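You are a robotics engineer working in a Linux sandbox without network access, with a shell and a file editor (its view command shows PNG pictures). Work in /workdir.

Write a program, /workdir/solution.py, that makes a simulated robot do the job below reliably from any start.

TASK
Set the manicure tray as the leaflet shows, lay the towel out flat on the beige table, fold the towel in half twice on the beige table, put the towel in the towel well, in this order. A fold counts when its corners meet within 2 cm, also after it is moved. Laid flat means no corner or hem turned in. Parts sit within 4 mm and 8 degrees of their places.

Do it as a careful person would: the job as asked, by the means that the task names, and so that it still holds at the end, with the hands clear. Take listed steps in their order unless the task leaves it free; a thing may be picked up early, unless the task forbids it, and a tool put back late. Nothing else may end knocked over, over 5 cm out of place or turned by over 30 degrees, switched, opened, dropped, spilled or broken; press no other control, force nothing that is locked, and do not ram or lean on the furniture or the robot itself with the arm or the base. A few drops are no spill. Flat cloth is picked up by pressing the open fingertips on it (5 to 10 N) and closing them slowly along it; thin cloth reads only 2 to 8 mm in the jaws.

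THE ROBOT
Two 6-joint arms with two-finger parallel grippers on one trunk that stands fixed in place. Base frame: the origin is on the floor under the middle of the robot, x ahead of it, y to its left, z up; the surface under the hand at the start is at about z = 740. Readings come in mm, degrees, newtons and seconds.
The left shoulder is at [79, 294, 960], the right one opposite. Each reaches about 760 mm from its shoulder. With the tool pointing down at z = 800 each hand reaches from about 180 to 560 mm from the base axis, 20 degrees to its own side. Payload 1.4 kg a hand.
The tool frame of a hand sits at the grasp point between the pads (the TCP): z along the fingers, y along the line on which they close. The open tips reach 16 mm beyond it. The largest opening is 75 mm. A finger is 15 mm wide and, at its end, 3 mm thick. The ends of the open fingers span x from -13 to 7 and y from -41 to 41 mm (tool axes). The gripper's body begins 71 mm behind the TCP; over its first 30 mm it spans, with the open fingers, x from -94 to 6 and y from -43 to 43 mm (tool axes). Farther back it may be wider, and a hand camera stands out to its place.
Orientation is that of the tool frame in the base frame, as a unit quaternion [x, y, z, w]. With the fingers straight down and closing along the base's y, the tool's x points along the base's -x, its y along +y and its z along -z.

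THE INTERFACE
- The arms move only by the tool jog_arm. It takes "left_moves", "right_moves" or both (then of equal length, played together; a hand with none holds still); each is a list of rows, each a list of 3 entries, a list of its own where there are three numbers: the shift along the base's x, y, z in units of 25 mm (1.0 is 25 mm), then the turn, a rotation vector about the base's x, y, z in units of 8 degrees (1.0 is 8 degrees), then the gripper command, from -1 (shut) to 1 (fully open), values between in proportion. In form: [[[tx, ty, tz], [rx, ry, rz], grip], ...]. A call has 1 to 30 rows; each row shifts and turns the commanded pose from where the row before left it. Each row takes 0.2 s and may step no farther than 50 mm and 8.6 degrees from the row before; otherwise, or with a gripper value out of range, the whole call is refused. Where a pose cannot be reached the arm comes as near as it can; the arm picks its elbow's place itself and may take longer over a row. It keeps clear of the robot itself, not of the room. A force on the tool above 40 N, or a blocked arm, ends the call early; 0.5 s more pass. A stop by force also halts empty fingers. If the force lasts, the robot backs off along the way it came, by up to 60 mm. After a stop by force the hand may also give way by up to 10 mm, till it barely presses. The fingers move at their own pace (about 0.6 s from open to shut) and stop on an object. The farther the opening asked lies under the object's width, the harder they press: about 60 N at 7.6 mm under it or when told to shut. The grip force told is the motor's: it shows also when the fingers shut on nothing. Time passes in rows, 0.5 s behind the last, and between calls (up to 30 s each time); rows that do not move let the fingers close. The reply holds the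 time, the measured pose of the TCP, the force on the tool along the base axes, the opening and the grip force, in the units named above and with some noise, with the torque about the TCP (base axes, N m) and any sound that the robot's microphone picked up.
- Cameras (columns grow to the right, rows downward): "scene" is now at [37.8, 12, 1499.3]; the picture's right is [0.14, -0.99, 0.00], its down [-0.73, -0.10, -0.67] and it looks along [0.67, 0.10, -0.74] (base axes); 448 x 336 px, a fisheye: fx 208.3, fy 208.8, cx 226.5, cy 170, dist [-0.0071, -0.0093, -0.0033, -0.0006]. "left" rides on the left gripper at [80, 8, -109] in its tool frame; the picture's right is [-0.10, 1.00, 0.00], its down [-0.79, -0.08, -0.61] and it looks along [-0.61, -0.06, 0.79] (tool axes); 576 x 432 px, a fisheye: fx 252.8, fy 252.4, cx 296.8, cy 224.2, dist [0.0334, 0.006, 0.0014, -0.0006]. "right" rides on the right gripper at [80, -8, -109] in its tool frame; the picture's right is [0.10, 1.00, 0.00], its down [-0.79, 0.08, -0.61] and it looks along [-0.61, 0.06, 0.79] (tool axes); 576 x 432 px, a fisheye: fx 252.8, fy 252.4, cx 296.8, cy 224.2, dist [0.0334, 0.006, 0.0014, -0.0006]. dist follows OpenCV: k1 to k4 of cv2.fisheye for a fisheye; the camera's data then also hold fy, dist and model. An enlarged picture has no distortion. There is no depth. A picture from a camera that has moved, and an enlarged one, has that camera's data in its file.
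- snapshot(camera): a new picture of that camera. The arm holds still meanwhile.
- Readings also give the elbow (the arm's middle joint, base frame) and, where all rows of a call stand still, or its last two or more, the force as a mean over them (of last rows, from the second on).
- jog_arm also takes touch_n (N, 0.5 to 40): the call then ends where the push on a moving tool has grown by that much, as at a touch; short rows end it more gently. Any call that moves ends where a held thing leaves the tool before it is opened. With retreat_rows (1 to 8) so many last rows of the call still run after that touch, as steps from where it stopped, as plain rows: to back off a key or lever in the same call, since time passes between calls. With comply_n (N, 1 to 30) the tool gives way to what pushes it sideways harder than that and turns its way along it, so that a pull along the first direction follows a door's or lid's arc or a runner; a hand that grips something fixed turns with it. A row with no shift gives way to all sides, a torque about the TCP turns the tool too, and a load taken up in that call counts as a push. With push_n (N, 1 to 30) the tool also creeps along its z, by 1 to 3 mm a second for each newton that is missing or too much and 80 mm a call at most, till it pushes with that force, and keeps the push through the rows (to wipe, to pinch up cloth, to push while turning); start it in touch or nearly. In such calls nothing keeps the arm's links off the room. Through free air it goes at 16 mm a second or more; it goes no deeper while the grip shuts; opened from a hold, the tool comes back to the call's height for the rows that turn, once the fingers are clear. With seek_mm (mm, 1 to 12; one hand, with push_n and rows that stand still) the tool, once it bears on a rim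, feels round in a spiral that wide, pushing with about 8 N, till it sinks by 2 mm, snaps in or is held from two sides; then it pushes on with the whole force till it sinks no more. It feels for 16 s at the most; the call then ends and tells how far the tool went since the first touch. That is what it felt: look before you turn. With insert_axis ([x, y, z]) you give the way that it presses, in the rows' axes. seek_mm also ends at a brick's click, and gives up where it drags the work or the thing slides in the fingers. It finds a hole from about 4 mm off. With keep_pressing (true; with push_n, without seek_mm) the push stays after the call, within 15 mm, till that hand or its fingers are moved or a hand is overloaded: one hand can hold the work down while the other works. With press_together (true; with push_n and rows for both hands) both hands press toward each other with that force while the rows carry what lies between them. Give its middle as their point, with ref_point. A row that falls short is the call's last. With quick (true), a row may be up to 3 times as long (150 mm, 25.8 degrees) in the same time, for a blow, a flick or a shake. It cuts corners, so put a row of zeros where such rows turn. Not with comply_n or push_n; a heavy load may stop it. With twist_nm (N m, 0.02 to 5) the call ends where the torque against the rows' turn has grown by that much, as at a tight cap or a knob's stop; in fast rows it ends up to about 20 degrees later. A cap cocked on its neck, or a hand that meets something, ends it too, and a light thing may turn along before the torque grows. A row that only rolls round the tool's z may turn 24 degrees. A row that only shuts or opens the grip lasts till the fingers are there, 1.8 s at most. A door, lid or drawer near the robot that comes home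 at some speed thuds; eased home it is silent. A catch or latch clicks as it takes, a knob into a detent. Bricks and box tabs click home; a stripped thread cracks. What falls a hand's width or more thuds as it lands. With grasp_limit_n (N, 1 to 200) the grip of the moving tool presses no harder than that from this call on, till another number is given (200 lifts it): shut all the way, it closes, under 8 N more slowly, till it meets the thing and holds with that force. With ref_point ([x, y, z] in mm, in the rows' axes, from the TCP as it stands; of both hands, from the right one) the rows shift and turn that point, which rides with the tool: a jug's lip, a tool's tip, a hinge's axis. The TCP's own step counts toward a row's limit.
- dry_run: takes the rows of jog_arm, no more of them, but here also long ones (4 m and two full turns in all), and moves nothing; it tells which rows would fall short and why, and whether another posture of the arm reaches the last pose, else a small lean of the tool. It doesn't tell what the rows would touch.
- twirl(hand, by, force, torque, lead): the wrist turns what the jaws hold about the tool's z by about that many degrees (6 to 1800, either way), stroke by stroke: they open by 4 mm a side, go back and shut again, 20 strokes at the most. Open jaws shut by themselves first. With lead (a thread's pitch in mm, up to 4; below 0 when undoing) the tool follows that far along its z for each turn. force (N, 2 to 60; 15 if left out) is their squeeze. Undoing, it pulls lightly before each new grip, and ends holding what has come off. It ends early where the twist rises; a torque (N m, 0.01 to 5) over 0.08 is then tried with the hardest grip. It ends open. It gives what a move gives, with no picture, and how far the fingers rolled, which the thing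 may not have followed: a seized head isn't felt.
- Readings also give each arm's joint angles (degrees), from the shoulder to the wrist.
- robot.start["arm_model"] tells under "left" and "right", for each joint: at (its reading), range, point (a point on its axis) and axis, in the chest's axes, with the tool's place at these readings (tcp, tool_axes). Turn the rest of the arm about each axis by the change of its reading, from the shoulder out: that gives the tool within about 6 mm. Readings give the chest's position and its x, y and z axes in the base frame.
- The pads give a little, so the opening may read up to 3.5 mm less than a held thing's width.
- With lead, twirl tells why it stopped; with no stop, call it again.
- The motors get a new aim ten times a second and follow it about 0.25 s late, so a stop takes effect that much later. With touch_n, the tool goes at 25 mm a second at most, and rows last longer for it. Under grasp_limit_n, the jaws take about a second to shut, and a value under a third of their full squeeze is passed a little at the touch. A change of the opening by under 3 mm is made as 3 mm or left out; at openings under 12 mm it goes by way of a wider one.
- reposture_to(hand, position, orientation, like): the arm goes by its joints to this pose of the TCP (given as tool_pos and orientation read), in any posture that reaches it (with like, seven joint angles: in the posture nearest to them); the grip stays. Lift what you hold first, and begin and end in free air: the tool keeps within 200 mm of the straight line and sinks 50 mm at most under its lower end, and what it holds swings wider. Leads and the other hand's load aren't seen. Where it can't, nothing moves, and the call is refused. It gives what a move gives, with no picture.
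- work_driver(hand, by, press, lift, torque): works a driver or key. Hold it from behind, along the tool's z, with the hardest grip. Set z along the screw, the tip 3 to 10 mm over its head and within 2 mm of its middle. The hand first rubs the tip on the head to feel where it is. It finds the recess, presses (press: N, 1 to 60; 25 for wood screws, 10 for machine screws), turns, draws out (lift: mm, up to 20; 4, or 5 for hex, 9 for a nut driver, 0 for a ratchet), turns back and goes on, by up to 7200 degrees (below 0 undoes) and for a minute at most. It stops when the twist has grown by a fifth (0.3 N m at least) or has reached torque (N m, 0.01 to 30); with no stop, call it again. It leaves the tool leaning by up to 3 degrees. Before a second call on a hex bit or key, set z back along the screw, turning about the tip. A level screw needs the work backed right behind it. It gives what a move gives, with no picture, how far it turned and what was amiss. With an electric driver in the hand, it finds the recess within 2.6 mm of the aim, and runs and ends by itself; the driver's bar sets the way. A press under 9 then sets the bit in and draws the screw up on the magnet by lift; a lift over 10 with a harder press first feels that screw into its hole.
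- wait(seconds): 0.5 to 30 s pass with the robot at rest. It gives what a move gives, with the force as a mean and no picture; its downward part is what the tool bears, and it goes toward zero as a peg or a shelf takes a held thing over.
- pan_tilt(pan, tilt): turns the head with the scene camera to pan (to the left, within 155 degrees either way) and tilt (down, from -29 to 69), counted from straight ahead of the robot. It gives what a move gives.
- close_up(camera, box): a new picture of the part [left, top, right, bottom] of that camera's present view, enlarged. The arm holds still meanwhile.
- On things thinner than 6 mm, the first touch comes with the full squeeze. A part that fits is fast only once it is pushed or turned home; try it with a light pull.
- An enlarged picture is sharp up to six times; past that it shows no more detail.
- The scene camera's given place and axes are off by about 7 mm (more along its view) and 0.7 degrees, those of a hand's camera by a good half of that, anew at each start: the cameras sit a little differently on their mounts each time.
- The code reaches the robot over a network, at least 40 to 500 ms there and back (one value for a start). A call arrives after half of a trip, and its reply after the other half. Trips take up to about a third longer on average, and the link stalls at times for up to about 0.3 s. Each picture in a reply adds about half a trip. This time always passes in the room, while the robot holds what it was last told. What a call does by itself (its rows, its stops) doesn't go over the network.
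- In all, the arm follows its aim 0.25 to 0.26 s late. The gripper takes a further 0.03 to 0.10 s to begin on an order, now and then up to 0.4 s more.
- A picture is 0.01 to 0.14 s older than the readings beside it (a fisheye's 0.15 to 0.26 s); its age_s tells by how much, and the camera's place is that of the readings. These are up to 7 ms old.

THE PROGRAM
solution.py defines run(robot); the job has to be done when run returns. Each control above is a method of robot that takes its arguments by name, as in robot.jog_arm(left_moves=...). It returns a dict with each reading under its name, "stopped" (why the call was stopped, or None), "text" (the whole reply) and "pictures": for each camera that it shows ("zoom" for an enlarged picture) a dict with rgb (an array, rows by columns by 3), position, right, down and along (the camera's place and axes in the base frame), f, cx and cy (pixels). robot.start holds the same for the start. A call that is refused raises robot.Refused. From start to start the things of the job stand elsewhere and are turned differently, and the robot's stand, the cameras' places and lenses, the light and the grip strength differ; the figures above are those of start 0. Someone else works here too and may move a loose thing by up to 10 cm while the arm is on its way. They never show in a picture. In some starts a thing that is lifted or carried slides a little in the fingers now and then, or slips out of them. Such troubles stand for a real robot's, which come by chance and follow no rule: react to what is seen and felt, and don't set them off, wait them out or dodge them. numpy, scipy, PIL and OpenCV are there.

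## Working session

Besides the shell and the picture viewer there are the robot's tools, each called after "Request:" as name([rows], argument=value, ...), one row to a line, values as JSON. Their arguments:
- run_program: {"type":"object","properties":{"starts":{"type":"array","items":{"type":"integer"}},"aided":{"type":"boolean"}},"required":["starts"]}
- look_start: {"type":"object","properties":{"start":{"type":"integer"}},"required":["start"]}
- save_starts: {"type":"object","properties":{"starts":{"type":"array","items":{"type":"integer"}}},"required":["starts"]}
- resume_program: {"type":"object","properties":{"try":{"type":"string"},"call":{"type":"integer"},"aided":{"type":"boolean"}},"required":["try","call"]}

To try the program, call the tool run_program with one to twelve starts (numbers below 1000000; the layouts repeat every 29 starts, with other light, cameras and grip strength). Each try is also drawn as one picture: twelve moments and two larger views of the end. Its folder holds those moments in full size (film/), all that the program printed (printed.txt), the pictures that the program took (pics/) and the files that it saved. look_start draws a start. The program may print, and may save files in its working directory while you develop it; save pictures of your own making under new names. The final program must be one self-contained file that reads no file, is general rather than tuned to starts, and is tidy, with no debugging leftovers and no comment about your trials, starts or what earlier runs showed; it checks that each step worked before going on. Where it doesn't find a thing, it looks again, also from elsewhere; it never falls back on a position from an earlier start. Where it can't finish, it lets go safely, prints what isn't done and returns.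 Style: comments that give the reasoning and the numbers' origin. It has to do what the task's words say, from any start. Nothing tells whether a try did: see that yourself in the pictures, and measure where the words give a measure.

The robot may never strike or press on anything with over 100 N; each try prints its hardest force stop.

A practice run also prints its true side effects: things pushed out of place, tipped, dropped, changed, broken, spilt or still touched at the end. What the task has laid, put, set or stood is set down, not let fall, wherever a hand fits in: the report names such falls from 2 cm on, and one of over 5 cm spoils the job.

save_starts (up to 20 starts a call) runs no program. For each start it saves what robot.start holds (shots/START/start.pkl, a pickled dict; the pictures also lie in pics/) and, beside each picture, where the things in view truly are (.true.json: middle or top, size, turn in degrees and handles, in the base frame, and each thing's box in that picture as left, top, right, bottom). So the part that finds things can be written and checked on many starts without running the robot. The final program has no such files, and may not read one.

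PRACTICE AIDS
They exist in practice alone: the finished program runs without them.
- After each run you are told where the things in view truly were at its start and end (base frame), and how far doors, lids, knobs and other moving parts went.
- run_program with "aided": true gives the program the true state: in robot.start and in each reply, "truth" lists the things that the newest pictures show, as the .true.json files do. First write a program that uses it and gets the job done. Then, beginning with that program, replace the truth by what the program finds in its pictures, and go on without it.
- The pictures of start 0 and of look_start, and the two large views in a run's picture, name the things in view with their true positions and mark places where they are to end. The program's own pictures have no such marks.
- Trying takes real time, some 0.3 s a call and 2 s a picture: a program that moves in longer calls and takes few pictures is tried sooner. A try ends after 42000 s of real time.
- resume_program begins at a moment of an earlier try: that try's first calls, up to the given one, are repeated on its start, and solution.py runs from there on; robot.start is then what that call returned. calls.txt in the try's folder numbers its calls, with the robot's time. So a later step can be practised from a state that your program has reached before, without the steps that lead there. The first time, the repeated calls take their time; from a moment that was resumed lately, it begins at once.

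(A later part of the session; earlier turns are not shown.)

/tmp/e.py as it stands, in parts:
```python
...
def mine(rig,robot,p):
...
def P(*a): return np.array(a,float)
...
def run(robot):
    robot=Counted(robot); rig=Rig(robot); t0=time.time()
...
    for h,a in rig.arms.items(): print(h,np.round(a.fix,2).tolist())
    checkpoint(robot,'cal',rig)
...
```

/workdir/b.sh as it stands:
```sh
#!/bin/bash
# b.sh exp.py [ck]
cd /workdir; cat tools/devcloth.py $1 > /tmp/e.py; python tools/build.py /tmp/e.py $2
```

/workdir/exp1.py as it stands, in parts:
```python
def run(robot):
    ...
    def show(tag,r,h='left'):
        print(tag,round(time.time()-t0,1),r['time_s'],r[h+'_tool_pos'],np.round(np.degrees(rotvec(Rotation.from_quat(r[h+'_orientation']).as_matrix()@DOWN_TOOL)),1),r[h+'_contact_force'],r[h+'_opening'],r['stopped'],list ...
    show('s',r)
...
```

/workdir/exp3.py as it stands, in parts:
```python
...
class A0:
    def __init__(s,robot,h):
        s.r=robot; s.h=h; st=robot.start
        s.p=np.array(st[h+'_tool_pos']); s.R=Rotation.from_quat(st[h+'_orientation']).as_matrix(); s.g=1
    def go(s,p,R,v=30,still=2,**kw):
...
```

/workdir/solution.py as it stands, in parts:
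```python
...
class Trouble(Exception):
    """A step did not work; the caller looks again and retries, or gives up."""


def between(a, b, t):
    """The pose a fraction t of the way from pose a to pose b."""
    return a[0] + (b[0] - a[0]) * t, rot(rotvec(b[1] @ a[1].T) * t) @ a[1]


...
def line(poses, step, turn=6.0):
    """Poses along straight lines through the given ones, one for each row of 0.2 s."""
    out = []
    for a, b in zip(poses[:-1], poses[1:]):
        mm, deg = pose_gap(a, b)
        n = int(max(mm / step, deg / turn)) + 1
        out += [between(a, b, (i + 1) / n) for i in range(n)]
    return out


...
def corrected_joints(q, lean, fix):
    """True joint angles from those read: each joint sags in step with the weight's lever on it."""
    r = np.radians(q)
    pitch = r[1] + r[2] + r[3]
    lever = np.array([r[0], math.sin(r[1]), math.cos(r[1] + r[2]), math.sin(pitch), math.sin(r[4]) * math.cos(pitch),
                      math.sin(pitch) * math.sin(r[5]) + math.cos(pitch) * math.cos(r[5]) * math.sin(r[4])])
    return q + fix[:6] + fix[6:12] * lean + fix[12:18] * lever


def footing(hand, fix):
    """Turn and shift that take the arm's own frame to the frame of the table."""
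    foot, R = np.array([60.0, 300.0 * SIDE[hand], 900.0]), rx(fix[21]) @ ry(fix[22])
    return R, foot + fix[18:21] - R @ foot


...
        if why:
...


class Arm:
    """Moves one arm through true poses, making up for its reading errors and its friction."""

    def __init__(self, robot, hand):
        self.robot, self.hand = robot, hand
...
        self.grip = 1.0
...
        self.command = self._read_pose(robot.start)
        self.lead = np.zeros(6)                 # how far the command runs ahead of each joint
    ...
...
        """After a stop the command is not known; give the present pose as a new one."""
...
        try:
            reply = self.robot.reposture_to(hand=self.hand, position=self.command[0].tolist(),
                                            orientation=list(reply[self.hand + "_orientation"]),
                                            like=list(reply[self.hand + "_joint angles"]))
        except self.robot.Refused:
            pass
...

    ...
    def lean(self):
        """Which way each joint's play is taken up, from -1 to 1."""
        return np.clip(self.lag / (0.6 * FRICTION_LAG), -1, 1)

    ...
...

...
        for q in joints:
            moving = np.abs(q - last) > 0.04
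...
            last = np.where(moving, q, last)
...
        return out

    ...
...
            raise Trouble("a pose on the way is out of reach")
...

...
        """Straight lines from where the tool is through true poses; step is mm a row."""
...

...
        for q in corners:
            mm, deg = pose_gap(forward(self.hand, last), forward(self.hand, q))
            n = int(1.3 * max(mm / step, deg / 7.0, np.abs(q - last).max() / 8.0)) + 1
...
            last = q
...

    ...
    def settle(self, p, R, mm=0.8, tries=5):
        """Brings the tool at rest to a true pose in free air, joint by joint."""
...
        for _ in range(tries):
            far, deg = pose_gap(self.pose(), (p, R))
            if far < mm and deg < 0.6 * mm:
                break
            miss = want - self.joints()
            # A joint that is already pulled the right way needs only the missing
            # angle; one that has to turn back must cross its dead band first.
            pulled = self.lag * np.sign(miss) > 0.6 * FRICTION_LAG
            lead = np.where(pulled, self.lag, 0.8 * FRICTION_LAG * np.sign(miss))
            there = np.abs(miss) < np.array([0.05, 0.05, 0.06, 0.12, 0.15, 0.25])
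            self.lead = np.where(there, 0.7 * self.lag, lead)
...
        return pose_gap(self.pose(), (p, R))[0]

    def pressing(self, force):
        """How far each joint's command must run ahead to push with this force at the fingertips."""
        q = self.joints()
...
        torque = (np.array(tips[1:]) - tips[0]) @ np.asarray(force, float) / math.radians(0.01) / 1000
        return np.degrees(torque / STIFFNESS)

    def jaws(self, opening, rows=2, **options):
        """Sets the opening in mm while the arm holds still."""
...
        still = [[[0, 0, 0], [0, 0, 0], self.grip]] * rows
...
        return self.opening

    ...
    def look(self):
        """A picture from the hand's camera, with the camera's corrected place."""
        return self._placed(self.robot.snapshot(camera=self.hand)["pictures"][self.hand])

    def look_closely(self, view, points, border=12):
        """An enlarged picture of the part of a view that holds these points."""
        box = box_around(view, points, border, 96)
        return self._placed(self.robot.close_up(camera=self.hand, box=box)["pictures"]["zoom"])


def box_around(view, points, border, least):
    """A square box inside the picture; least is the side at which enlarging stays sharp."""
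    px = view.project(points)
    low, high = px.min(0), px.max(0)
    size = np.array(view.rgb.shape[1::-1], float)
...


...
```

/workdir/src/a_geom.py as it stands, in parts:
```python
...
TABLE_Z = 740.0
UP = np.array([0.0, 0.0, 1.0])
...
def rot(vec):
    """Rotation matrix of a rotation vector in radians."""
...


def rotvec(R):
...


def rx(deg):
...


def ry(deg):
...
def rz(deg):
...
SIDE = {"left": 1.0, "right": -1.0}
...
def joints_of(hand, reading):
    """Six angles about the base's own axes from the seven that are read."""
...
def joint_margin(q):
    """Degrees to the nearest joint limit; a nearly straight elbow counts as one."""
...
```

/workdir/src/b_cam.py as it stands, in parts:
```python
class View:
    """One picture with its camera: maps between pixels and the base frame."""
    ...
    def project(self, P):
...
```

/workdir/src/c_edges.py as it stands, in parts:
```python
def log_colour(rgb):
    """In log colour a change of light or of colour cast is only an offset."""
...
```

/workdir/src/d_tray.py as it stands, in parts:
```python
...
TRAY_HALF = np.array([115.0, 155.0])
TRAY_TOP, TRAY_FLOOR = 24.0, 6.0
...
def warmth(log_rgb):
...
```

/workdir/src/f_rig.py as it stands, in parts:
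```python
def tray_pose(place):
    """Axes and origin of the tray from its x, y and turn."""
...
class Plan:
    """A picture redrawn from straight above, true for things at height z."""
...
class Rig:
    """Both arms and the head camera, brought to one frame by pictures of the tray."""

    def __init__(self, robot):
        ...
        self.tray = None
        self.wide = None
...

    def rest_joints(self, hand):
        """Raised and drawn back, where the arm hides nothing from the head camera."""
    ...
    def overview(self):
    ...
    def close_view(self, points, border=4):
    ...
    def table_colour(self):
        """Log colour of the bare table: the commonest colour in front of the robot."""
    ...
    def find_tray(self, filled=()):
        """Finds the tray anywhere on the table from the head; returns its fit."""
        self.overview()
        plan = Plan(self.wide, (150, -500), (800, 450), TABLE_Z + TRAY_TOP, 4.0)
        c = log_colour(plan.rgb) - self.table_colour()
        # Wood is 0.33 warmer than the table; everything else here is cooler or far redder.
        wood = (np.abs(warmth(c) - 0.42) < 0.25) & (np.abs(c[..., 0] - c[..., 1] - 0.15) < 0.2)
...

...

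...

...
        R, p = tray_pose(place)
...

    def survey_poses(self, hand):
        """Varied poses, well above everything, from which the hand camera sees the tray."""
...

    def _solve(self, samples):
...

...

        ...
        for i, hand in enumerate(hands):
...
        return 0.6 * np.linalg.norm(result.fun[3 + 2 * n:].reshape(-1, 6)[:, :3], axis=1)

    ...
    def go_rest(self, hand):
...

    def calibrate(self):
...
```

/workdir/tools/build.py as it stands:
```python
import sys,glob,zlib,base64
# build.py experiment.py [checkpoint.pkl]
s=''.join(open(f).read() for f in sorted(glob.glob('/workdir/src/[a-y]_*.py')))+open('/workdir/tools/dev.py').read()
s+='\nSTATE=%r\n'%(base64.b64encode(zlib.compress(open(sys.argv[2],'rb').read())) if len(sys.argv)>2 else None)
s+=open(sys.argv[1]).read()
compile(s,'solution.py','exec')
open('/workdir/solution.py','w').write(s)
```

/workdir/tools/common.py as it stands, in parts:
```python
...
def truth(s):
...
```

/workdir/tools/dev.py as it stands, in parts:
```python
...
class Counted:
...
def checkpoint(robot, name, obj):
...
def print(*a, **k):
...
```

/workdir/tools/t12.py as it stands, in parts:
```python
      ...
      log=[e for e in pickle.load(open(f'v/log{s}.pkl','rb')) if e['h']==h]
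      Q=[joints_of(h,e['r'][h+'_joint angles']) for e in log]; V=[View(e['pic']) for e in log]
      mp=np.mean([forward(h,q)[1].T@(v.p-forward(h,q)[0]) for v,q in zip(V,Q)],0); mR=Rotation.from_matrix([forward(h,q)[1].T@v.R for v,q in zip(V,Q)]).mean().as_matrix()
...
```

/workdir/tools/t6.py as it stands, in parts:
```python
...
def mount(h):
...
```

View /workdir/v/m.png

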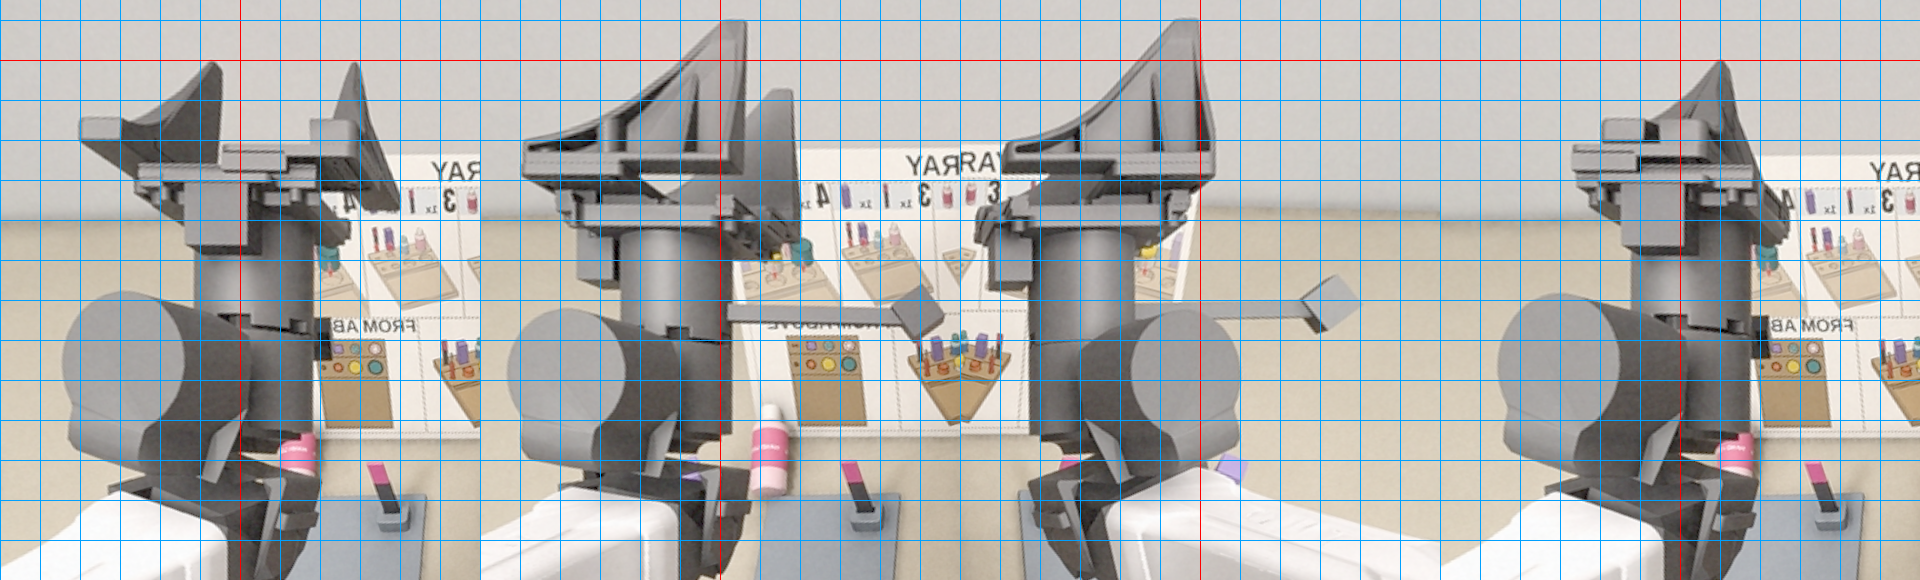

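```bash
cd /workdir && cat > src/e_arm.py <<'EOF'


class Trouble(Exception):
    """A step did not work; the caller looks again and retries, or gives up."""


def between(a, b, t):
    """The pose a fraction t of the way from pose a to pose b."""
    return a[0] + (b[0] - a[0]) * t, rot(rotvec(b[1] @ a[1].T) * t) @ a[1]


def pose_gap(a, b):
    cos = (np.sum(a[1] * b[1]) - 1) / 2
    return np.linalg.norm(b[0] - a[0]), math.degrees(math.acos(max(-1.0, min(1.0, cos))))


def line(poses, step, turn=6.0):
    """Poses along straight lines through the given ones, one for each row of 0.2 s."""
    out = []
    for a, b in zip(poses[:-1], poses[1:]):
        mm, deg = pose_gap(a, b)
        n = int(max(mm / step, deg / turn)) + 1
        out += [between(a, b, (i + 1) / n) for i in range(n)]
    return out


def grip_for(opening):
    return float(np.clip(opening / 37.5 - 1, -1, 1))


# Friction leaves each joint about this many degrees behind its command, and each
# gives way like a spring of so many N m per radian; both were read off the arm.
FRICTION_LAG = np.array([0.25, 1.1, 0.9, 0.7, 0.85, 0.85])
STIFFNESS = np.array([80.0, 80.0, 80.0, 10.0, 10.0, 10.0])
TIP = 16.0                                      # the fingertips' reach beyond the TCP
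# Corrections of an arm, all found anew from pictures of the tray: six joint zeros, their
# play and their sag (degrees), the shift (mm) and lean (degrees) of the arm's foot, and the
# shift and turn of the camera on its mount. Their usual values, and their spread:
CORRECTION_START = np.r_[np.zeros(6), -0.16, -0.08, -0.03, -0.02, -0.12, -0.08,
                         -0.1, 0.25, 0.35, -0.85, -0.5, 0.0, 0.0, 0.0, 0.0, 0.0, -1.0, np.zeros(6)]
CORRECTION_SPREAD = np.r_[[3.0] * 6, [0.06] * 6, [0.3] * 6, [5.0] * 3, [0.4] * 2, [3.5] * 3, [0.35] * 3]


def corrected_joints(q, lean, fix):
    """True joint angles from those read: each joint sags in step with the weight's lever on it."""
    r = np.radians(q)
    pitch = r[1] + r[2] + r[3]
    lever = np.array([r[0], math.sin(r[1]), math.cos(r[1] + r[2]), math.sin(pitch), math.sin(r[4]) * math.cos(pitch),
                      math.sin(pitch) * math.sin(r[5]) + math.cos(pitch) * math.cos(r[5]) * math.sin(r[4])])
    return q + fix[:6] + fix[6:12] * lean + fix[12:18] * lever


def footing(hand, fix):
    """Turn and shift that take the arm's own frame to the frame of the table."""
    foot, R = np.array([60.0, 300.0 * SIDE[hand], 900.0]), rx(fix[21]) @ ry(fix[22])
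    return R, foot + fix[18:21] - R @ foot


def drive(plans, **options):
    """Plays commanded joint angles and grips, {arm: (commands, grips)}, for one arm or both."""
    arms = list(plans)
    poses, rows = {arm: [arm.command] for arm in arms}, {arm: [] for arm in arms}
    for k in range(len(plans[arms[0]][0])):
        steps = {arm: (poses[arm][-1], forward(arm.hand, plans[arm][0][k])) for arm in arms}
        # A row may be 50 mm and 8.6 degrees long at the most.
        n = int(max(max(mm / 48.0, deg / 8.3) for mm, deg in (pose_gap(*s) for s in steps.values()))) + 1
        for arm in arms:
            for i in range(n):
                last, pose = poses[arm][-1], between(*steps[arm], (i + 1) / n)
                rows[arm].append([((pose[0] - last[0]) / 25).tolist(),
                                  (np.degrees(rotvec(pose[1] @ last[1].T)) / 8).tolist(), float(plans[arm][1][k])])
                poses[arm].append(pose)
    count = len(rows[arms[0]])
    cuts = np.linspace(0, count, (count + 29) // 30 + 1).round().astype(int)
    for first, last in zip(cuts[:-1], cuts[1:]):
        reply = arms[0].robot.jog_arm(**{arm.hand + "_moves": rows[arm][first:last] for arm in arms}, **options)
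        for arm in arms:
            arm.command, arm.grip = poses[arm][last], rows[arm][last - 1][2]
            arm.read(reply)
        why = reply.get("stopped") or next((text for name, text in reply.items() if "out of reach" in name), None)
        if why:
            for arm in arms:
                arm.resume(reply)
            raise Trouble("the arm stopped: %s" % why)


class Arm:
    """Moves one arm through true poses, making up for its reading errors and its friction."""

    def __init__(self, robot, hand):
        self.robot, self.hand = robot, hand
        self.set_fix(CORRECTION_START.copy())
        self.grip = 1.0
        self.load = np.zeros((0, 4))            # spheres (tool axes, radius) over what it carries
        self.command = self._read_pose(robot.start)
        self.lead = np.zeros(6)                 # how far the command runs ahead of each joint
        self.read(robot.start)
        view = View(robot.start["pictures"][hand])
        p, R = self.command
        self.mount = R.T @ (view.p - p), R.T @ view.R

    def set_fix(self, fix):
        self.fix, self.foot = fix, footing(self.hand, fix)

    def _read_pose(self, reply):
        return (np.array(reply[self.hand + "_tool_pos"], float),
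                Rotation.from_quat(reply[self.hand + "_orientation"]).as_matrix())

    def _joints(self, pose, reply):
        q = inverse(self.hand, *pose)
        return joints_of(self.hand, reply[self.hand + "_joint angles"]) if q is None else q

    def read(self, reply):
        self.q = self._joints(self._read_pose(reply), reply)
        self.lag = self._joints(self.command, reply) - self.q
        self.opening = float(reply[self.hand + "_opening"])
        self.force = np.array(reply[self.hand + "_contact_force"], float)

    def resume(self, reply):
        """After a stop the command is not known; give the present pose as a new one."""
        self.command, self.lead = self._read_pose(reply), np.zeros(6)
        try:
            reply = self.robot.reposture_to(hand=self.hand, position=self.command[0].tolist(),
                                            orientation=list(reply[self.hand + "_orientation"]),
                                            like=list(reply[self.hand + "_joint angles"]))
        except self.robot.Refused:
            pass
        self.read(reply)

    @property
    def lean(self):
        """Which way each joint's play is taken up, from -1 to 1."""
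        return np.clip(self.lag / (0.6 * FRICTION_LAG), -1, 1)

    def joints(self):
        return corrected_joints(self.q, self.lean, self.fix)

    def forward(self, q):
        p, axes = forward(self.hand, q)
        return self.foot[0] @ p + self.foot[1], self.foot[0] @ axes

    def inverse(self, p, axes):
        return inverse(self.hand, self.foot[0].T @ (p - self.foot[1]), self.foot[0].T @ axes)

    def pose(self):
        return self.forward(self.joints())

    def heading(self, p):
        return math.degrees(math.atan2(p[1] - 300.0 * SIDE[self.hand], p[0] - 60.0))

    def camera_in_tool(self, fix=None):
        fix = self.fix if fix is None else fix
        return self.mount[0] + fix[23:26], rot(np.radians(fix[26:29])) @ self.mount[1]

    def _to_reading(self, q_true, lean):
        return q_true - (corrected_joints(q_true, lean, self.fix) - q_true)

    def margin(self, q):
        """Degrees left to the nearest joint limit at true joint angles."""
        return -90.0 if q is None else joint_margin(q - self.fix[:6])

    def commands(self, joints):
        """Commands that lead each joint through true angles by most of its friction lag."""
        out, last = [], self.joints()
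        for q in joints:
            moving = np.abs(q - last) > 0.04
            self.lead = np.where(moving, 0.8 * FRICTION_LAG * np.sign(q - last), self.lead)
            last = np.where(moving, q, last)
            out.append(self._to_reading(q, self.lead / FRICTION_LAG) + self.lead)
        return out

    def play(self, joints, opening=None, still=1, **options):
        commands = self.commands(joints)
        commands += commands[-1:] * still
        drive({self: (commands, [self.grip if opening is None else grip_for(opening)] * len(commands))}, **options)

    def solve(self, poses):
        joints = [self.inverse(*pose) for pose in poses]
        if any(self.margin(q) < -2 for q in joints):
            raise Trouble("a pose on the way is out of reach")
        return joints

    def through(self, poses, step=25.0, turn=6.0, opening=None, still=1, **options):
        """Straight lines from where the tool is through true poses; step is mm a row."""
        self.play(self.solve(line([self.pose()] + list(poses), step, turn)), opening, still, **options)

    def curve(self, corners, step=35.0, start=None):
        """Joint angles on straight lines in joint space, easing in and out."""
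        joints, last = [], self.joints() if start is None else start
        for q in corners:
            mm, deg = pose_gap(forward(self.hand, last), forward(self.hand, q))
            n = int(1.3 * max(mm / step, deg / 7.0, np.abs(q - last).max() / 8.0)) + 1
            joints += [last + (q - last) * (k - 0.08 * math.sin(2 * math.pi * k)) for k in np.arange(1, n + 1) / n]
            last = q
        return joints

    def swing(self, corners, opening=None, step=35.0):
        self.play(self.curve(corners, step), opening)

    def settle(self, p, R, mm=0.8, tries=5):
        """Brings the tool at rest to a true pose in free air, joint by joint."""
        want = self.solve([(p, R)])[0]
        for _ in range(tries):
            far, deg = pose_gap(self.pose(), (p, R))
            if far < mm and deg < 0.6 * mm:
                break
            miss = want - self.joints()
            # A joint that is already pulled the right way needs only the missing
            # angle; one that has to turn back must cross its dead band first.
            pulled = self.lag * np.sign(miss) > 0.6 * FRICTION_LAG
            lead = np.where(pulled, self.lag, 0.8 * FRICTION_LAG * np.sign(miss))
            there = np.abs(miss) < np.array([0.05, 0.05, 0.06, 0.12, 0.15, 0.25])
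            self.lead = np.where(there, 0.7 * self.lag, lead)
            drive({self: ([self.q + np.where(there, 0.0, miss) + self.lead] * 2, [self.grip] * 2)})
        return pose_gap(self.pose(), (p, R))[0]

    def pressing(self, force):
        """How far each joint's command must run ahead to push with this force at the fingertips."""
        q = self.joints()
        tips = [p + R[:, 2] * TIP for p, R in (self.forward(q + d) for d in np.vstack([np.zeros(6), 0.01 * np.eye(6)]))]
        torque = (np.array(tips[1:]) - tips[0]) @ np.asarray(force, float) / math.radians(0.01) / 1000
        return np.degrees(torque / STIFFNESS)

    def jaws(self, opening, rows=2, **options):
        """Sets the opening in mm while the arm holds still."""
        self.grip = grip_for(opening)
        still = [[[0, 0, 0], [0, 0, 0], self.grip]] * rows
        self.read(self.robot.jog_arm(**{self.hand + "_moves": still}, **options))
        return self.opening

    def _placed(self, pic):
        view = View(pic)
        p, R = self.pose()
        mount_p, mount_R = self.camera_in_tool()
        view.p, view.R = p + R @ mount_p, R @ mount_R
        return view

    def look(self):
        """A picture from the hand's camera, with the camera's corrected place."""
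        return self._placed(self.robot.snapshot(camera=self.hand)["pictures"][self.hand])

    def look_closely(self, view, points, border=12):
        """An enlarged picture of the part of a view that holds these points."""
        box = box_around(view, points, border, 96)
        return self._placed(self.robot.close_up(camera=self.hand, box=box)["pictures"]["zoom"])


def box_around(view, points, border, least):
    """A square box inside the picture; least is the side at which enlarging stays sharp."""
    px = view.project(points)
    low, high = px.min(0), px.max(0)
    size = np.array(view.rgb.shape[1::-1], float)
    half = min(max((high - low).max() / 2 + border, least / 2), size.min() / 2 - 1)
    middle = np.clip((low + high) / 2, half, size - half - 1)
    return [int(round(v)) for v in np.r_[middle - half, middle + half]]
EOF
cat > src/ee_room.py <<'EOF'


def hand_shape():
    """Spheres (x, y, z, radius; tool axes) over the shut gripper, and how each moves as it opens.

    A finger is a wedge: its back edge slants to x = -94 and it thickens from 3 to 33 mm."""
    spheres = []
    for z, back in ((16, -9), (8, -14), (-1, -21), (-10, -30), (-19, -40), (-28, -52), (-37, -70), (-46, -94), (-57, -94)):
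        for x in np.linspace(back, 6, int((6 - back) / 13) + 2):
            spheres += [(x, side * y, z, 0, side) for y in (0, 3 + 0.4 * (16 - z)) for side in (-0.5, 0.5)]
    spheres = [(x, 2 * y, z, r, side) for x, y, z, r, side in spheres]
    spheres += [(x, y, -73, 14, 0) for x in (-82, -56, -30, -6) for y in (-33, -11, 11, 33)]       # rail
    spheres += [(-44, 0, z, 31, 0) for z in (-100, -130, -160)] + [(-82, 0, -100, 18, 0)]          # motors
    spheres += [(x, 0, -124, 12, 0) for x in (10, 35, 60)] + [(88, y, -120, 17, 0) for y in (-8, 8)]  # camera
    return np.array(spheres, float)


HAND_SHAPE = hand_shape()


def arm_shape(arm, q, opening):
    """Centres and radii of spheres over the hand, what it carries, and the arm's links."""
    p, R, (shoulder, elbow, joint, wrist) = forward(arm.hand, q, links=True)
    own = np.vstack([HAND_SHAPE[:, :3] + HAND_SHAPE[:, 4:] * [0, opening, 0], arm.load[:, :3]])
    outward = (rz(q[0]) @ ry(q[1] + q[2] + q[3]))[:, 0]
    links = [wrist + 35 * outward, wrist + 62 * outward, joint, joint + 45 * outward, (shoulder + elbow) / 2]
    links += [elbow + (joint - elbow) * t for t in (0.0, 0.2, 0.4, 0.6, 0.8)]
    centres = np.vstack([own @ R.T + p, links]) @ arm.foot[0].T + arm.foot[1]
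    return centres, np.r_[HAND_SHAPE[:, 3], arm.load[:, 3], 36, 36, 44, 36, 44, 52, 48, 44, 42, 42]


class Solid:
    """A box, or a cylinder about its own z, that the arms keep clear of."""

    def __init__(self, centre, R, half, cylinder=False):
        self.centre, self.R, self.half, self.cylinder = np.array(centre, float), R, np.array(half, float), cylinder

    def distance(self, points):
        d = np.abs((points - self.centre) @ self.R)
        if self.cylinder:
            d = np.stack([np.hypot(d[..., 0], d[..., 1]) - self.half[0], d[..., 2] - self.half[2]], -1)
        else:
            d = d - self.half
        return np.linalg.norm(np.maximum(d, 0), axis=-1) + np.minimum(d.max(-1), 0)


def upright_box(low, high):
    return Solid((np.array(low) + high) / 2, np.eye(3), (np.array(high) - low) / 2)


class Room:
    """What stands around the arms, and ways between it."""

    def __init__(self):
        # The robot's own beam, arm feet and mast, as far as its self-check keeps a hand off them.
        self.solids = {"beam": upright_box([-100, -440, 760], [150, 440, 848]),
                       "mast": Solid([10, 0, 1200], np.eye(3), [55, 55, 400], True)}
        for hand, side in SIDE.items():
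            self.solids[hand + " foot"] = Solid([60, 300 * side, 920], np.eye(3), [55, 55, 75], True)

    def gaps(self, arm, joints, opening, skip=(), floor=TABLE_Z):
        """For each set of joint angles the least distance to anything.

        The fingertips have to work near the table, so there the gap counts from their
        own level: it is only asked that the rest of the hand stays higher up."""
        shapes = [arm_shape(arm, q, opening) for q in joints]
        centres, radii = np.array([c for c, _ in shapes]), shapes[0][1]
        slack = np.zeros(len(radii))
        slack[:len(HAND_SHAPE)] = np.clip(HAND_SHAPE[:, 2] + 40, 0, 56) * 0.5
        slack[len(HAND_SHAPE):len(HAND_SHAPE) + len(arm.load)] = 30
        gaps = (centres[..., 2] - radii + slack).min(1) - floor
        middles = centres[:, :len(HAND_SHAPE)].mean(1)
        for name, solid in self.solids.items():
            if name not in skip:
                # The whole hand lies within 170 mm of its middle; farther things can only meet the links.
                near = solid.distance(middles) < 230
                gaps = np.minimum(gaps, (solid.distance(centres[:, -10:]) - radii[-10:]).min(1))
                if near.any():
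                    gaps[near] = np.minimum(gaps[near], (solid.distance(centres[near]) - radii).min(1))
        return gaps

    def route(self, arm, goal, opening, start=None, skip=()):
        """Corners in joint space of a short way to goal that keeps 25 mm off things where it can."""
        start = arm.joints() if start is None else start
        ends = self.gaps(arm, [start, goal], opening, skip)
        ends_p = np.array([arm.forward(q)[0] for q in (start, goal)])

        def clear(corners):
            joints = arm.curve(corners, 25.0, start)
            away = np.linalg.norm(np.array([arm.forward(q)[0] for q in joints])[:, None] - ends_p, axis=2)
            need = np.minimum(25.0, (np.minimum(ends, 12.0) - 3.0 + 0.1 * away).min(1))
            return (self.gaps(arm, joints, opening, skip) >= need).all()

        def raised(q, mm):
            p, R = arm.forward(q)
            for lean in (0, 15, 30):
                heading = rz(arm.heading(p))
                up = arm.inverse(p + mm * UP, heading @ ry(-lean) @ heading.T @ R)
                if arm.margin(up) > 2:
                    return up
            return q

        rng = np.random.default_rng(0)
        ways = [[]] + [[raised((start + goal) / 2, mm)] for mm in (40, 90)]
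        ways += [[raised(start, mm), raised(goal, mm)] for mm in (50, 100, 160)]
        for k in range(60):
            via = (start + goal) / 2 + rng.normal(0, 0.3 + k / 60, 6) * [20, 20, 20, 25, 20, 40] - [0, 12, 0, 0, 0, 0]
            if arm.margin(via) > 2:
                ways += [[via], [raised(start, 70), via, raised(goal, 70)]]
        for way in ways:
            if clear(way + [goal]):
                return way + [goal]
        raise Trouble("no clear way for the %s arm" % arm.hand)

    def travel(self, arm, goal, opening=None, step=35.0, skip=()):
        widest = max(arm.opening, opening or 0.0)
        arm.swing(self.route(arm, goal, widest, skip=skip), opening, step)
EOF
python - <<'EOF'
s=open('/workdir/src/f_rig.py').read()
s=s.replace("self.arms[hand].fix = result.x[3 + i * n:3 + (i + 1) * n]","self.arms[hand].set_fix(result.x[3 + i * n:3 + (i + 1) * n])")
s=s.replace("        self.wide = None\n","        self.wide = None\n        self.room = Room()\n        self.front = self.side = None\n")
s=s.replace("        self.arms[hand].swing([self.rest_joints(hand)])","        self.room.travel(self.arms[hand], self.rest_joints(hand), step=45.0)")
s=s.replace('''    def survey_poses(self''','''    def find_table(self):
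        """Finds the table's front and left edges, and with them the wall and the window sill.

        The wall stands 15 mm behind the left edge; the sill juts out by 50 mm."""
        view = self.close_view(np.array([[150.0, 100.0, TABLE_Z], [150.0, 620.0, TABLE_Z], [750.0, 620.0, TABLE_Z]]))
        plan = Plan(view, (100, 100), (760, 680), TABLE_Z, 2.0)
        c = cv2.GaussianBlur(log_colour(plan.rgb), (0, 0), 0.8) - self.table_colour()
        # Wall and floor are grey, which is 0.3 cooler than the table; the table's rim is darker wood.
        top = (np.abs(warmth(c)) < 0.16) & (np.abs(c[..., 0] - c[..., 1]) < 0.1) & (c.mean(2) > -1.2) & plan.seen
        count, labels, stats, _ = cv2.connectedComponentsWithStats(cv2.morphologyEx(top.astype(np.uint8), cv2.MORPH_OPEN, np.ones((5, 5))))
        if count < 2:
            raise Trouble("the table is not in view")
        top = labels == 1 + stats[1:, cv2.CC_STAT_AREA].argmax()
        x, y = plan.xy[..., 0], plan.xy[..., 1]
        lefts, fronts = np.where(top, y, 0).max(0), np.where(top, x, 999).min(1)
        side = np.median(lefts[(x[0] > 300) & (x[0] < 700)])
        self.front = float(np.percentile(fronts[(y[:, 0] > 150) & (y[:, 0] < side - 20)], 35))
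        self.side = float(np.percentile(lefts[(x[0] > self.front + 30) & (x[0] < 650)], 25))
        self.room.solids["wall"] = upright_box([-600, self.side + 12, 0], [1500, self.side + 500, 2500])
        self.room.solids["sill"] = upright_box([-600, self.side - 38, 985], [self.front + 200, self.side + 500, 1035])

    def set_tray(self, place):
        self.tray = place
        R, p = tray_pose(place)
        self.room.solids["tray"] = Solid(p, R, np.r_[TRAY_HALF, TRAY_TOP])

    def survey_poses(self''')
s=s.replace("                self.overview()\n                return","                self.overview()\n                self.set_tray(self.tray)\n                self.find_table()\n                return")
open('/workdir/src/f_rig.py','w').write(s)
EOF
cat > exp7.py <<'EOF'
def run(robot):
    robot=Counted(robot); rig=Rig(robot); t0=time.time()
    rig.calibrate(); print('time',time.time()-t0)
    t=robot.truth['beige table']['top']
    print('front',rig.front,mine(rig,robot,[t[0]-412.5,300,0])[0],'side',rig.side,mine(rig,robot,[400,t[1]+915,0])[1])
    for h,a in rig.arms.items(): print(h,np.round(a.fix,2).tolist())
    checkpoint(robot,'cal',rig)
    pickle.dump((robot.start['left_tool_pos'],robot.start['right_tool_pos'],[a.fix for a in rig.arms.values()],rig.head_fix,rig.tray),open('cal.pkl','wb'))
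    print('leaflet',robot.truth.get('manicure tray leaflet'))
    # pictures for developing the search for the parts
    pics=[rig.wide.__dict__]
    for c in ([300,-280],[300,-500],[550,-280],[550,-500]):
        pics.append(rig.close_view(P(*c,760)+np.array([[-150,-150,0],[150,150,60],[-150,150,0],[150,-150,60]])).__dict__)
    pics.append(rig.close_view(np.array([[600,150,740],[600,-450,740],[850,150,1020],[850,-450,1020.]])).__dict__)
    pickle.dump((pics,robot.truth,rig.tray,rig.front,rig.side),open('head.pkl','wb'))
EOF
./b.sh exp7.py
```

```text
(no output)
```

Request:
run_program(starts=[0,2,7,16,23,25], aided=true)

```text
start 0: the program crashed; ended at 0 s after 0 calls; force stops 0; side effects: none; picture: runs/017_start0/film.png
truly, at the start (base frame, mm): manicure tray middle [425.0, 16.0, 752.0], turned -89.0 degrees; hand lotion bottle middle [605.0, -326.0, 768.0], turned -117.0 degrees; cleanser bottle middle [430.0, -504.0, 782.0], turned 74.0 degrees; shine block middle [542.0, -382.0, 782.0], turned 152.0 degrees; salon file middle [522.0, -215.0, 805.0], turned -90.0 degrees; soaking cup middle [308.0, -430.0, 761.0], turned -95.0 degrees; cuticle cream jar middle [244.0, -225.0, 766.0], turned -176.0 degrees; dappen pot middle [470.0, -406.0, 758.0], turned 161.0 degrees; cuticle pusher middle [375.0, -295.0, 806.0], turned -90.0 degrees; towel middle [410.0, 228.0, 764.0], its own corners [[500.0, 294.0, 744.0], [417.0, 238.0, 743.0], [254.0, 177.0, 750.0], [454.0, 303.0, 762.0]], 28% lying open; beige table top [627.0, -390.0, 740.0], turned -90.0 degrees; towel well top [363.0, 15.0, 746.0], turned -89.0 degrees; manicure board middle [410.0, -255.0, 754.0], turned -90.0 degrees
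truly, at the end (base frame, mm): manicure tray middle [425.0, 16.0, 752.0], turned -89.0 degrees; hand lotion bottle middle [605.0, -326.0, 768.0], turned -117.0 degrees; cleanser bottle middle [430.0, -504.0, 782.0], turned 74.0 degrees; shine block middle [542.0, -382.0, 782.0], turned 152.0 degrees; salon file middle [522.0, -215.0, 805.0], turned -90.0 degrees; soaking cup middle [308.0, -430.0, 761.0], turned -95.0 degrees; cuticle cream jar middle [244.0, -225.0, 766.0], turned -176.0 degrees; dappen pot middle [470.0, -406.0, 758.0], turned 161.0 degrees; cuticle pusher middle [375.0, -295.0, 806.0], turned -90.0 degrees; towel middle [410.0, 228.0, 764.0], its own corners [[500.0, 294.0, 744.0], [417.0, 238.0, 743.0], [254.0, 177.0, 750.0], [454.0, 303.0, 762.0]], 28% lying open; beige table top [627.0, -390.0, 740.0], turned -90.0 degrees; towel well top [363.0, 15.0, 746.0], turned -89.0 degrees; manicure board middle [410.0, -255.0, 754.0], turned -90.0 degrees
Traceback (most recent call last):
  File "solution.py", line 909, in run
    robot=Counted(robot); rig=Rig(robot); t0=time.time()
                              ~~~^^^^^^^
  File "solution.py", line 651, in __init__
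    self.room = Room()
                ^^^^
NameError: name 'Room' is not defined

start 2: the program crashed; ended at 0 s after 0 calls; force stops 0; side effects: none; picture: runs/017_start2/film.png
truly, at the start (base frame, mm): manicure tray middle [395.0, -58.0, 752.0], turned -5.0 degrees; hand lotion bottle middle [490.0, -350.0, 797.0], turned 58.0 degrees; cleanser bottle middle [382.0, -529.0, 782.0], turned 90.0 degrees; shine block middle [285.0, -410.0, 790.0], turned -176.0 degrees; salon file middle [466.0, -303.0, 805.0], turned -89.0 degrees; soaking cup middle [197.0, -516.0, 761.0], turned 81.0 degrees; cuticle cream jar middle [536.0, -460.0, 762.0], turned -140.0 degrees; dappen pot middle [444.0, -489.0, 758.0], turned -60.0 degrees; cuticle pusher middle [319.0, -385.0, 806.0], turned -89.0 degrees; towel middle [360.0, 171.0, 764.0], its own corners [[473.0, 206.0, 745.0], [372.0, 177.0, 743.0], [197.0, 188.0, 755.0], [425.0, 215.0, 757.0]], 28% lying open; beige table top [577.0, -490.0, 740.0], turned -90.0 degrees; towel well top [390.0, -120.0, 746.0], turned -5.0 degrees; manicure board middle [354.0, -344.0, 754.0], turned -89.0 degrees
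truly, at the end (base frame, mm): manicure tray middle [395.0, -58.0, 752.0], turned -5.0 degrees; hand lotion bottle middle [490.0, -350.0, 797.0], turned 58.0 degrees; cleanser bottle middle [382.0, -529.0, 782.0], turned 90.0 degrees; shine block middle [285.0, -410.0, 790.0], turned -176.0 degrees; salon file middle [466.0, -303.0, 805.0], turned -89.0 degrees; soaking cup middle [197.0, -516.0, 761.0], turned 81.0 degrees; cuticle cream jar middle [536.0, -460.0, 762.0], turned -140.0 degrees; dappen pot middle [444.0, -489.0, 758.0], turned -60.0 degrees; cuticle pusher middle [319.0, -385.0, 806.0], turned -89.0 degrees; towel middle [360.0, 171.0, 764.0], its own corners [[473.0, 206.0, 745.0], [372.0, 177.0, 743.0], [197.0, 188.0, 755.0], [425.0, 215.0, 757.0]], 28% lying open; beige table top [577.0, -490.0, 740.0], turned -90.0 degrees; towel well top [390.0, -120.0, 746.0], turned -5.0 degrees; manicure board middle [354.0, -344.0, 754.0], turned -89.0 degrees
Traceback (most recent call last):
  File "solution.py", line 909, in run
    robot=Counted(robot); rig=Rig(robot); t0=time.time()
                              ~~~^^^^^^^
  File "solution.py", line 651, in __init__
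    self.room = Room()
                ^^^^
NameError: name 'Room' is not defined

start 7: the program crashed; ended at 0 s after 0 calls; force stops 0; side effects: none; picture: runs/017_start7/film.png
truly, at the start (base frame, mm): manicure tray middle [424.0, 35.0, 752.0], turned -157.0 degrees; hand lotion bottle middle [531.0, -418.0, 789.0], turned 126.0 degrees; cleanser bottle middle [388.0, -378.0, 755.0], turned 1.0 degrees; shine block middle [341.0, -256.0, 790.0], turned 56.0 degrees; salon file middle [523.0, -215.0, 805.0], turned -90.0 degrees; soaking cup middle [272.0, -341.0, 766.0], turned -170.0 degrees; cuticle cream jar middle [461.0, -367.0, 762.0], turned -144.0 degrees; dappen pot middle [293.0, -261.0, 766.0], turned -168.0 degrees; cuticle pusher middle [375.0, -295.0, 806.0], turned -90.0 degrees; towel middle [515.0, 238.0, 768.0], its own corners [[599.0, 310.0, 744.0], [519.0, 248.0, 743.0], [372.0, 165.0, 763.0], [547.0, 315.0, 751.0]], 23% lying open; beige table top [627.0, -390.0, 740.0], turned -90.0 degrees; towel well top [400.0, 92.0, 746.0], turned -157.0 degrees; manicure board middle [410.0, -255.0, 754.0], turned -90.0 degrees
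truly, at the end (base frame, mm): manicure tray middle [424.0, 35.0, 752.0], turned -157.0 degrees; hand lotion bottle middle [531.0, -418.0, 789.0], turned 126.0 degrees; cleanser bottle middle [388.0, -378.0, 755.0], turned 1.0 degrees; shine block middle [341.0, -256.0, 790.0], turned 56.0 degrees; salon file middle [523.0, -215.0, 805.0], turned -90.0 degrees; soaking cup middle [272.0, -341.0, 766.0], turned -170.0 degrees; cuticle cream jar middle [461.0, -367.0, 762.0], turned -144.0 degrees; dappen pot middle [293.0, -261.0, 766.0], turned -168.0 degrees; cuticle pusher middle [375.0, -295.0, 806.0], turned -90.0 degrees; towel middle [515.0, 238.0, 768.0], its own corners [[599.0, 310.0, 744.0], [519.0, 248.0, 743.0], [372.0, 165.0, 763.0], [547.0, 315.0, 751.0]], 23% lying open; beige table top [627.0, -390.0, 740.0], turned -90.0 degrees; towel well top [400.0, 92.0, 746.0], turned -157.0 degrees; manicure board middle [410.0, -255.0, 754.0], turned -90.0 degrees
Traceback (most recent call last):
  File "solution.py", line 909, in run
    robot=Counted(robot); rig=Rig(robot); t0=time.time()
                              ~~~^^^^^^^
  File "solution.py", line 651, in __init__
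    self.room = Room()
                ^^^^
NameError: name 'Room' is not defined

start 16: the program crashed; ended at 0 s after 0 calls; force stops 0; side effects: none; picture: runs/017_start16/film.png
truly, at the start (base frame, mm): manicure tray middle [414.0, -6.0, 752.0], turned -79.0 degrees; hand lotion bottle middle [270.0, -291.0, 797.0], turned 104.0 degrees; cleanser bottle middle [592.0, -247.0, 755.0], turned -90.0 degrees; shine block middle [439.0, -470.0, 782.0], turned 2.0 degrees; salon file middle [512.0, -210.0, 805.0], turned -90.0 degrees; soaking cup middle [504.0, -409.0, 761.0], turned 66.0 degrees; cuticle cream jar middle [289.0, -209.0, 770.0], turned -90.0 degrees; dappen pot middle [585.0, -328.0, 758.0], turned -136.0 degrees; cuticle pusher middle [365.0, -291.0, 806.0], turned -90.0 degrees; towel middle [384.0, 307.0, 763.0], its own corners [[495.0, 340.0, 745.0], [401.0, 313.0, 743.0], [221.0, 313.0, 751.0], [448.0, 366.0, 752.0]], 28% lying open; beige table top [627.0, -390.0, 740.0], turned -90.0 degrees; towel well top [353.0, -18.0, 746.0], turned -79.0 degrees; manicure board middle [400.0, -251.0, 754.0], turned -90.0 degrees
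truly, at the end (base frame, mm): manicure tray middle [414.0, -6.0, 752.0], turned -79.0 degrees; hand lotion bottle middle [270.0, -291.0, 797.0], turned 104.0 degrees; cleanser bottle middle [592.0, -247.0, 755.0], turned -90.0 degrees; shine block middle [439.0, -470.0, 782.0], turned 2.0 degrees; salon file middle [512.0, -210.0, 805.0], turned -90.0 degrees; soaking cup middle [504.0, -409.0, 761.0], turned 66.0 degrees; cuticle cream jar middle [289.0, -209.0, 770.0], turned -90.0 degrees; dappen pot middle [585.0, -328.0, 758.0], turned -136.0 degrees; cuticle pusher middle [365.0, -291.0, 806.0], turned -90.0 degrees; towel middle [384.0, 307.0, 763.0], its own corners [[495.0, 340.0, 745.0], [401.0, 313.0, 743.0], [221.0, 313.0, 751.0], [448.0, 366.0, 752.0]], 28% lying open; beige table top [627.0, -390.0, 740.0], turned -90.0 degrees; towel well top [353.0, -18.0, 746.0], turned -79.0 degrees; manicure board middle [400.0, -251.0, 754.0], turned -90.0 degrees
Traceback (most recent call last):
  File "solution.py", line 909, in run
    robot=Counted(robot); rig=Rig(robot); t0=time.time()
                              ~~~^^^^^^^
  File "solution.py", line 651, in __init__
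    self.room = Room()
                ^^^^
NameError: name 'Room' is not defined

start 23: the program crashed; ended at 0 s after 0 calls; force stops 0; side effects: none; picture: runs/017_start23/film.png
truly, at the start (base frame, mm): manicure tray middle [447.0, -110.0, 752.0], turned 94.0 degrees; hand lotion bottle middle [472.0, -544.0, 789.0], turned 45.0 degrees; cleanser bottle middle [474.0, -248.0, 767.0], turned 3.0 degrees; shine block middle [595.0, -433.0, 782.0], turned 70.0 degrees; salon file middle [523.0, -316.0, 805.0], turned -90.0 degrees; soaking cup middle [398.0, -305.0, 769.0], turned -140.0 degrees; cuticle cream jar middle [321.0, -356.0, 770.0], turned -57.0 degrees; dappen pot middle [405.0, -472.0, 758.0], turned -9.0 degrees; cuticle pusher middle [375.0, -395.0, 806.0], turned -90.0 degrees; towel middle [467.0, 146.0, 762.0], its own corners [[543.0, 227.0, 744.0], [473.0, 155.0, 743.0], [320.0, 69.0, 748.0], [493.0, 229.0, 750.0]], 30% lying open; beige table top [627.0, -490.0, 740.0], turned -90.0 degrees; towel well top [509.0, -106.0, 746.0], turned 94.0 degrees; manicure board middle [410.0, -355.0, 754.0], turned -90.0 degrees
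truly, at the end (base frame, mm): manicure tray middle [447.0, -110.0, 752.0], turned 94.0 degrees; hand lotion bottle middle [472.0, -544.0, 789.0], turned 45.0 degrees; cleanser bottle middle [474.0, -248.0, 767.0], turned 3.0 degrees; shine block middle [595.0, -433.0, 782.0], turned 70.0 degrees; salon file middle [523.0, -316.0, 805.0], turned -90.0 degrees; soaking cup middle [398.0, -305.0, 769.0], turned -140.0 degrees; cuticle cream jar middle [321.0, -356.0, 770.0], turned -57.0 degrees; dappen pot middle [405.0, -472.0, 758.0], turned -9.0 degrees; cuticle pusher middle [375.0, -395.0, 806.0], turned -90.0 degrees; towel middle [467.0, 146.0, 762.0], its own corners [[543.0, 227.0, 744.0], [473.0, 155.0, 743.0], [320.0, 69.0, 748.0], [493.0, 229.0, 750.0]], 30% lying open; beige table top [627.0, -490.0, 740.0], turned -90.0 degrees; towel well top [509.0, -106.0, 746.0], turned 94.0 degrees; manicure board middle [410.0, -355.0, 754.0], turned -90.0 degrees
Traceback (most recent call last):
  File "solution.py", line 909, in run
    robot=Counted(robot); rig=Rig(robot); t0=time.time()
                              ~~~^^^^^^^
  File "solution.py", line 651, in __init__
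    self.room = Room()
                ^^^^
NameError: name 'Room' is not defined

start 25: the program crashed; ended at 0 s after 0 calls; force stops 0; side effects: none; picture: runs/017_start25/film.png
truly, at the start (base frame, mm): manicure tray middle [508.0, -10.0, 752.0], turned -1.0 degrees; hand lotion bottle middle [351.0, -535.0, 789.0], turned 96.0 degrees; cleanser bottle middle [530.0, -276.0, 790.0], turned 29.0 degrees; shine block middle [528.0, -445.0, 752.0], turned 0.0 degrees; salon file middle [573.0, -265.0, 805.0], turned -90.0 degrees; soaking cup middle [312.0, -436.0, 761.0], turned -35.0 degrees; cuticle cream jar middle [379.0, -240.0, 770.0], turned 88.0 degrees; dappen pot middle [612.0, -430.0, 758.0], turned -22.0 degrees; cuticle pusher middle [425.0, -345.0, 806.0], turned -90.0 degrees; towel middle [517.0, 248.0, 763.0], its own corners [[613.0, 309.0, 744.0], [527.0, 258.0, 743.0], [357.0, 207.0, 747.0], [568.0, 321.0, 763.0]], 29% lying open; beige table top [678.0, -440.0, 740.0], turned -90.0 degrees; towel well top [507.0, -72.0, 746.0], turned -1.0 degrees; manicure board middle [460.0, -305.0, 754.0], turned -90.0 degrees
truly, at the end (base frame, mm): manicure tray middle [508.0, -10.0, 752.0], turned -1.0 degrees; hand lotion bottle middle [351.0, -535.0, 789.0], turned 96.0 degrees; cleanser bottle middle [530.0, -276.0, 790.0], turned 29.0 degrees; shine block middle [528.0, -445.0, 752.0], turned 0.0 degrees; salon file middle [573.0, -265.0, 805.0], turned -90.0 degrees; soaking cup middle [312.0, -436.0, 761.0], turned -35.0 degrees; cuticle cream jar middle [379.0, -240.0, 770.0], turned 88.0 degrees; dappen pot middle [612.0, -430.0, 758.0], turned -22.0 degrees; cuticle pusher middle [425.0, -345.0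, 806.0], turned -90.0 degrees; towel middle [517.0, 248.0, 763.0], its own corners [[613.0, 309.0, 744.0], [527.0, 258.0, 743.0], [357.0, 207.0, 747.0], [568.0, 321.0, 763.0]], 29% lying open; beige table top [678.0, -440.0, 740.0], turned -90.0 degrees; towel well top [507.0, -72.0, 746.0], turned -1.0 degrees; manicure board middle [460.0, -305.0, 754.0], turned -90.0 degrees
Traceback (most recent call last):
  File "solution.py", line 909, in run
    robot=Counted(robot); rig=Rig(robot); t0=time.time()
                              ~~~^^^^^^^
  File "solution.py", line 651, in __init__
    self.room = Room()
                ^^^^
NameError: name 'Room' is not defined
```

```bash
cd /workdir; for d in runs/017*; do echo $d; grep -v '^left\|^right' $d/log.txt | cut -c1-260; tail -3 $d/printed.txt; done
```

```text
runs/017_start0
    self.room = Room()
                ^^^^
NameError: name 'Room' is not defined
runs/017_start16
    self.room = Room()
                ^^^^
NameError: name 'Room' is not defined
runs/017_start2
    self.room = Room()
                ^^^^
NameError: name 'Room' is not defined
runs/017_start23
    self.room = Room()
                ^^^^
NameError: name 'Room' is not defined
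runs/017_start25
    self.room = Room()
                ^^^^
NameError: name 'Room' is not defined
runs/017_start7
    self.room = Room()
                ^^^^
NameError: name 'Room' is not defined
```

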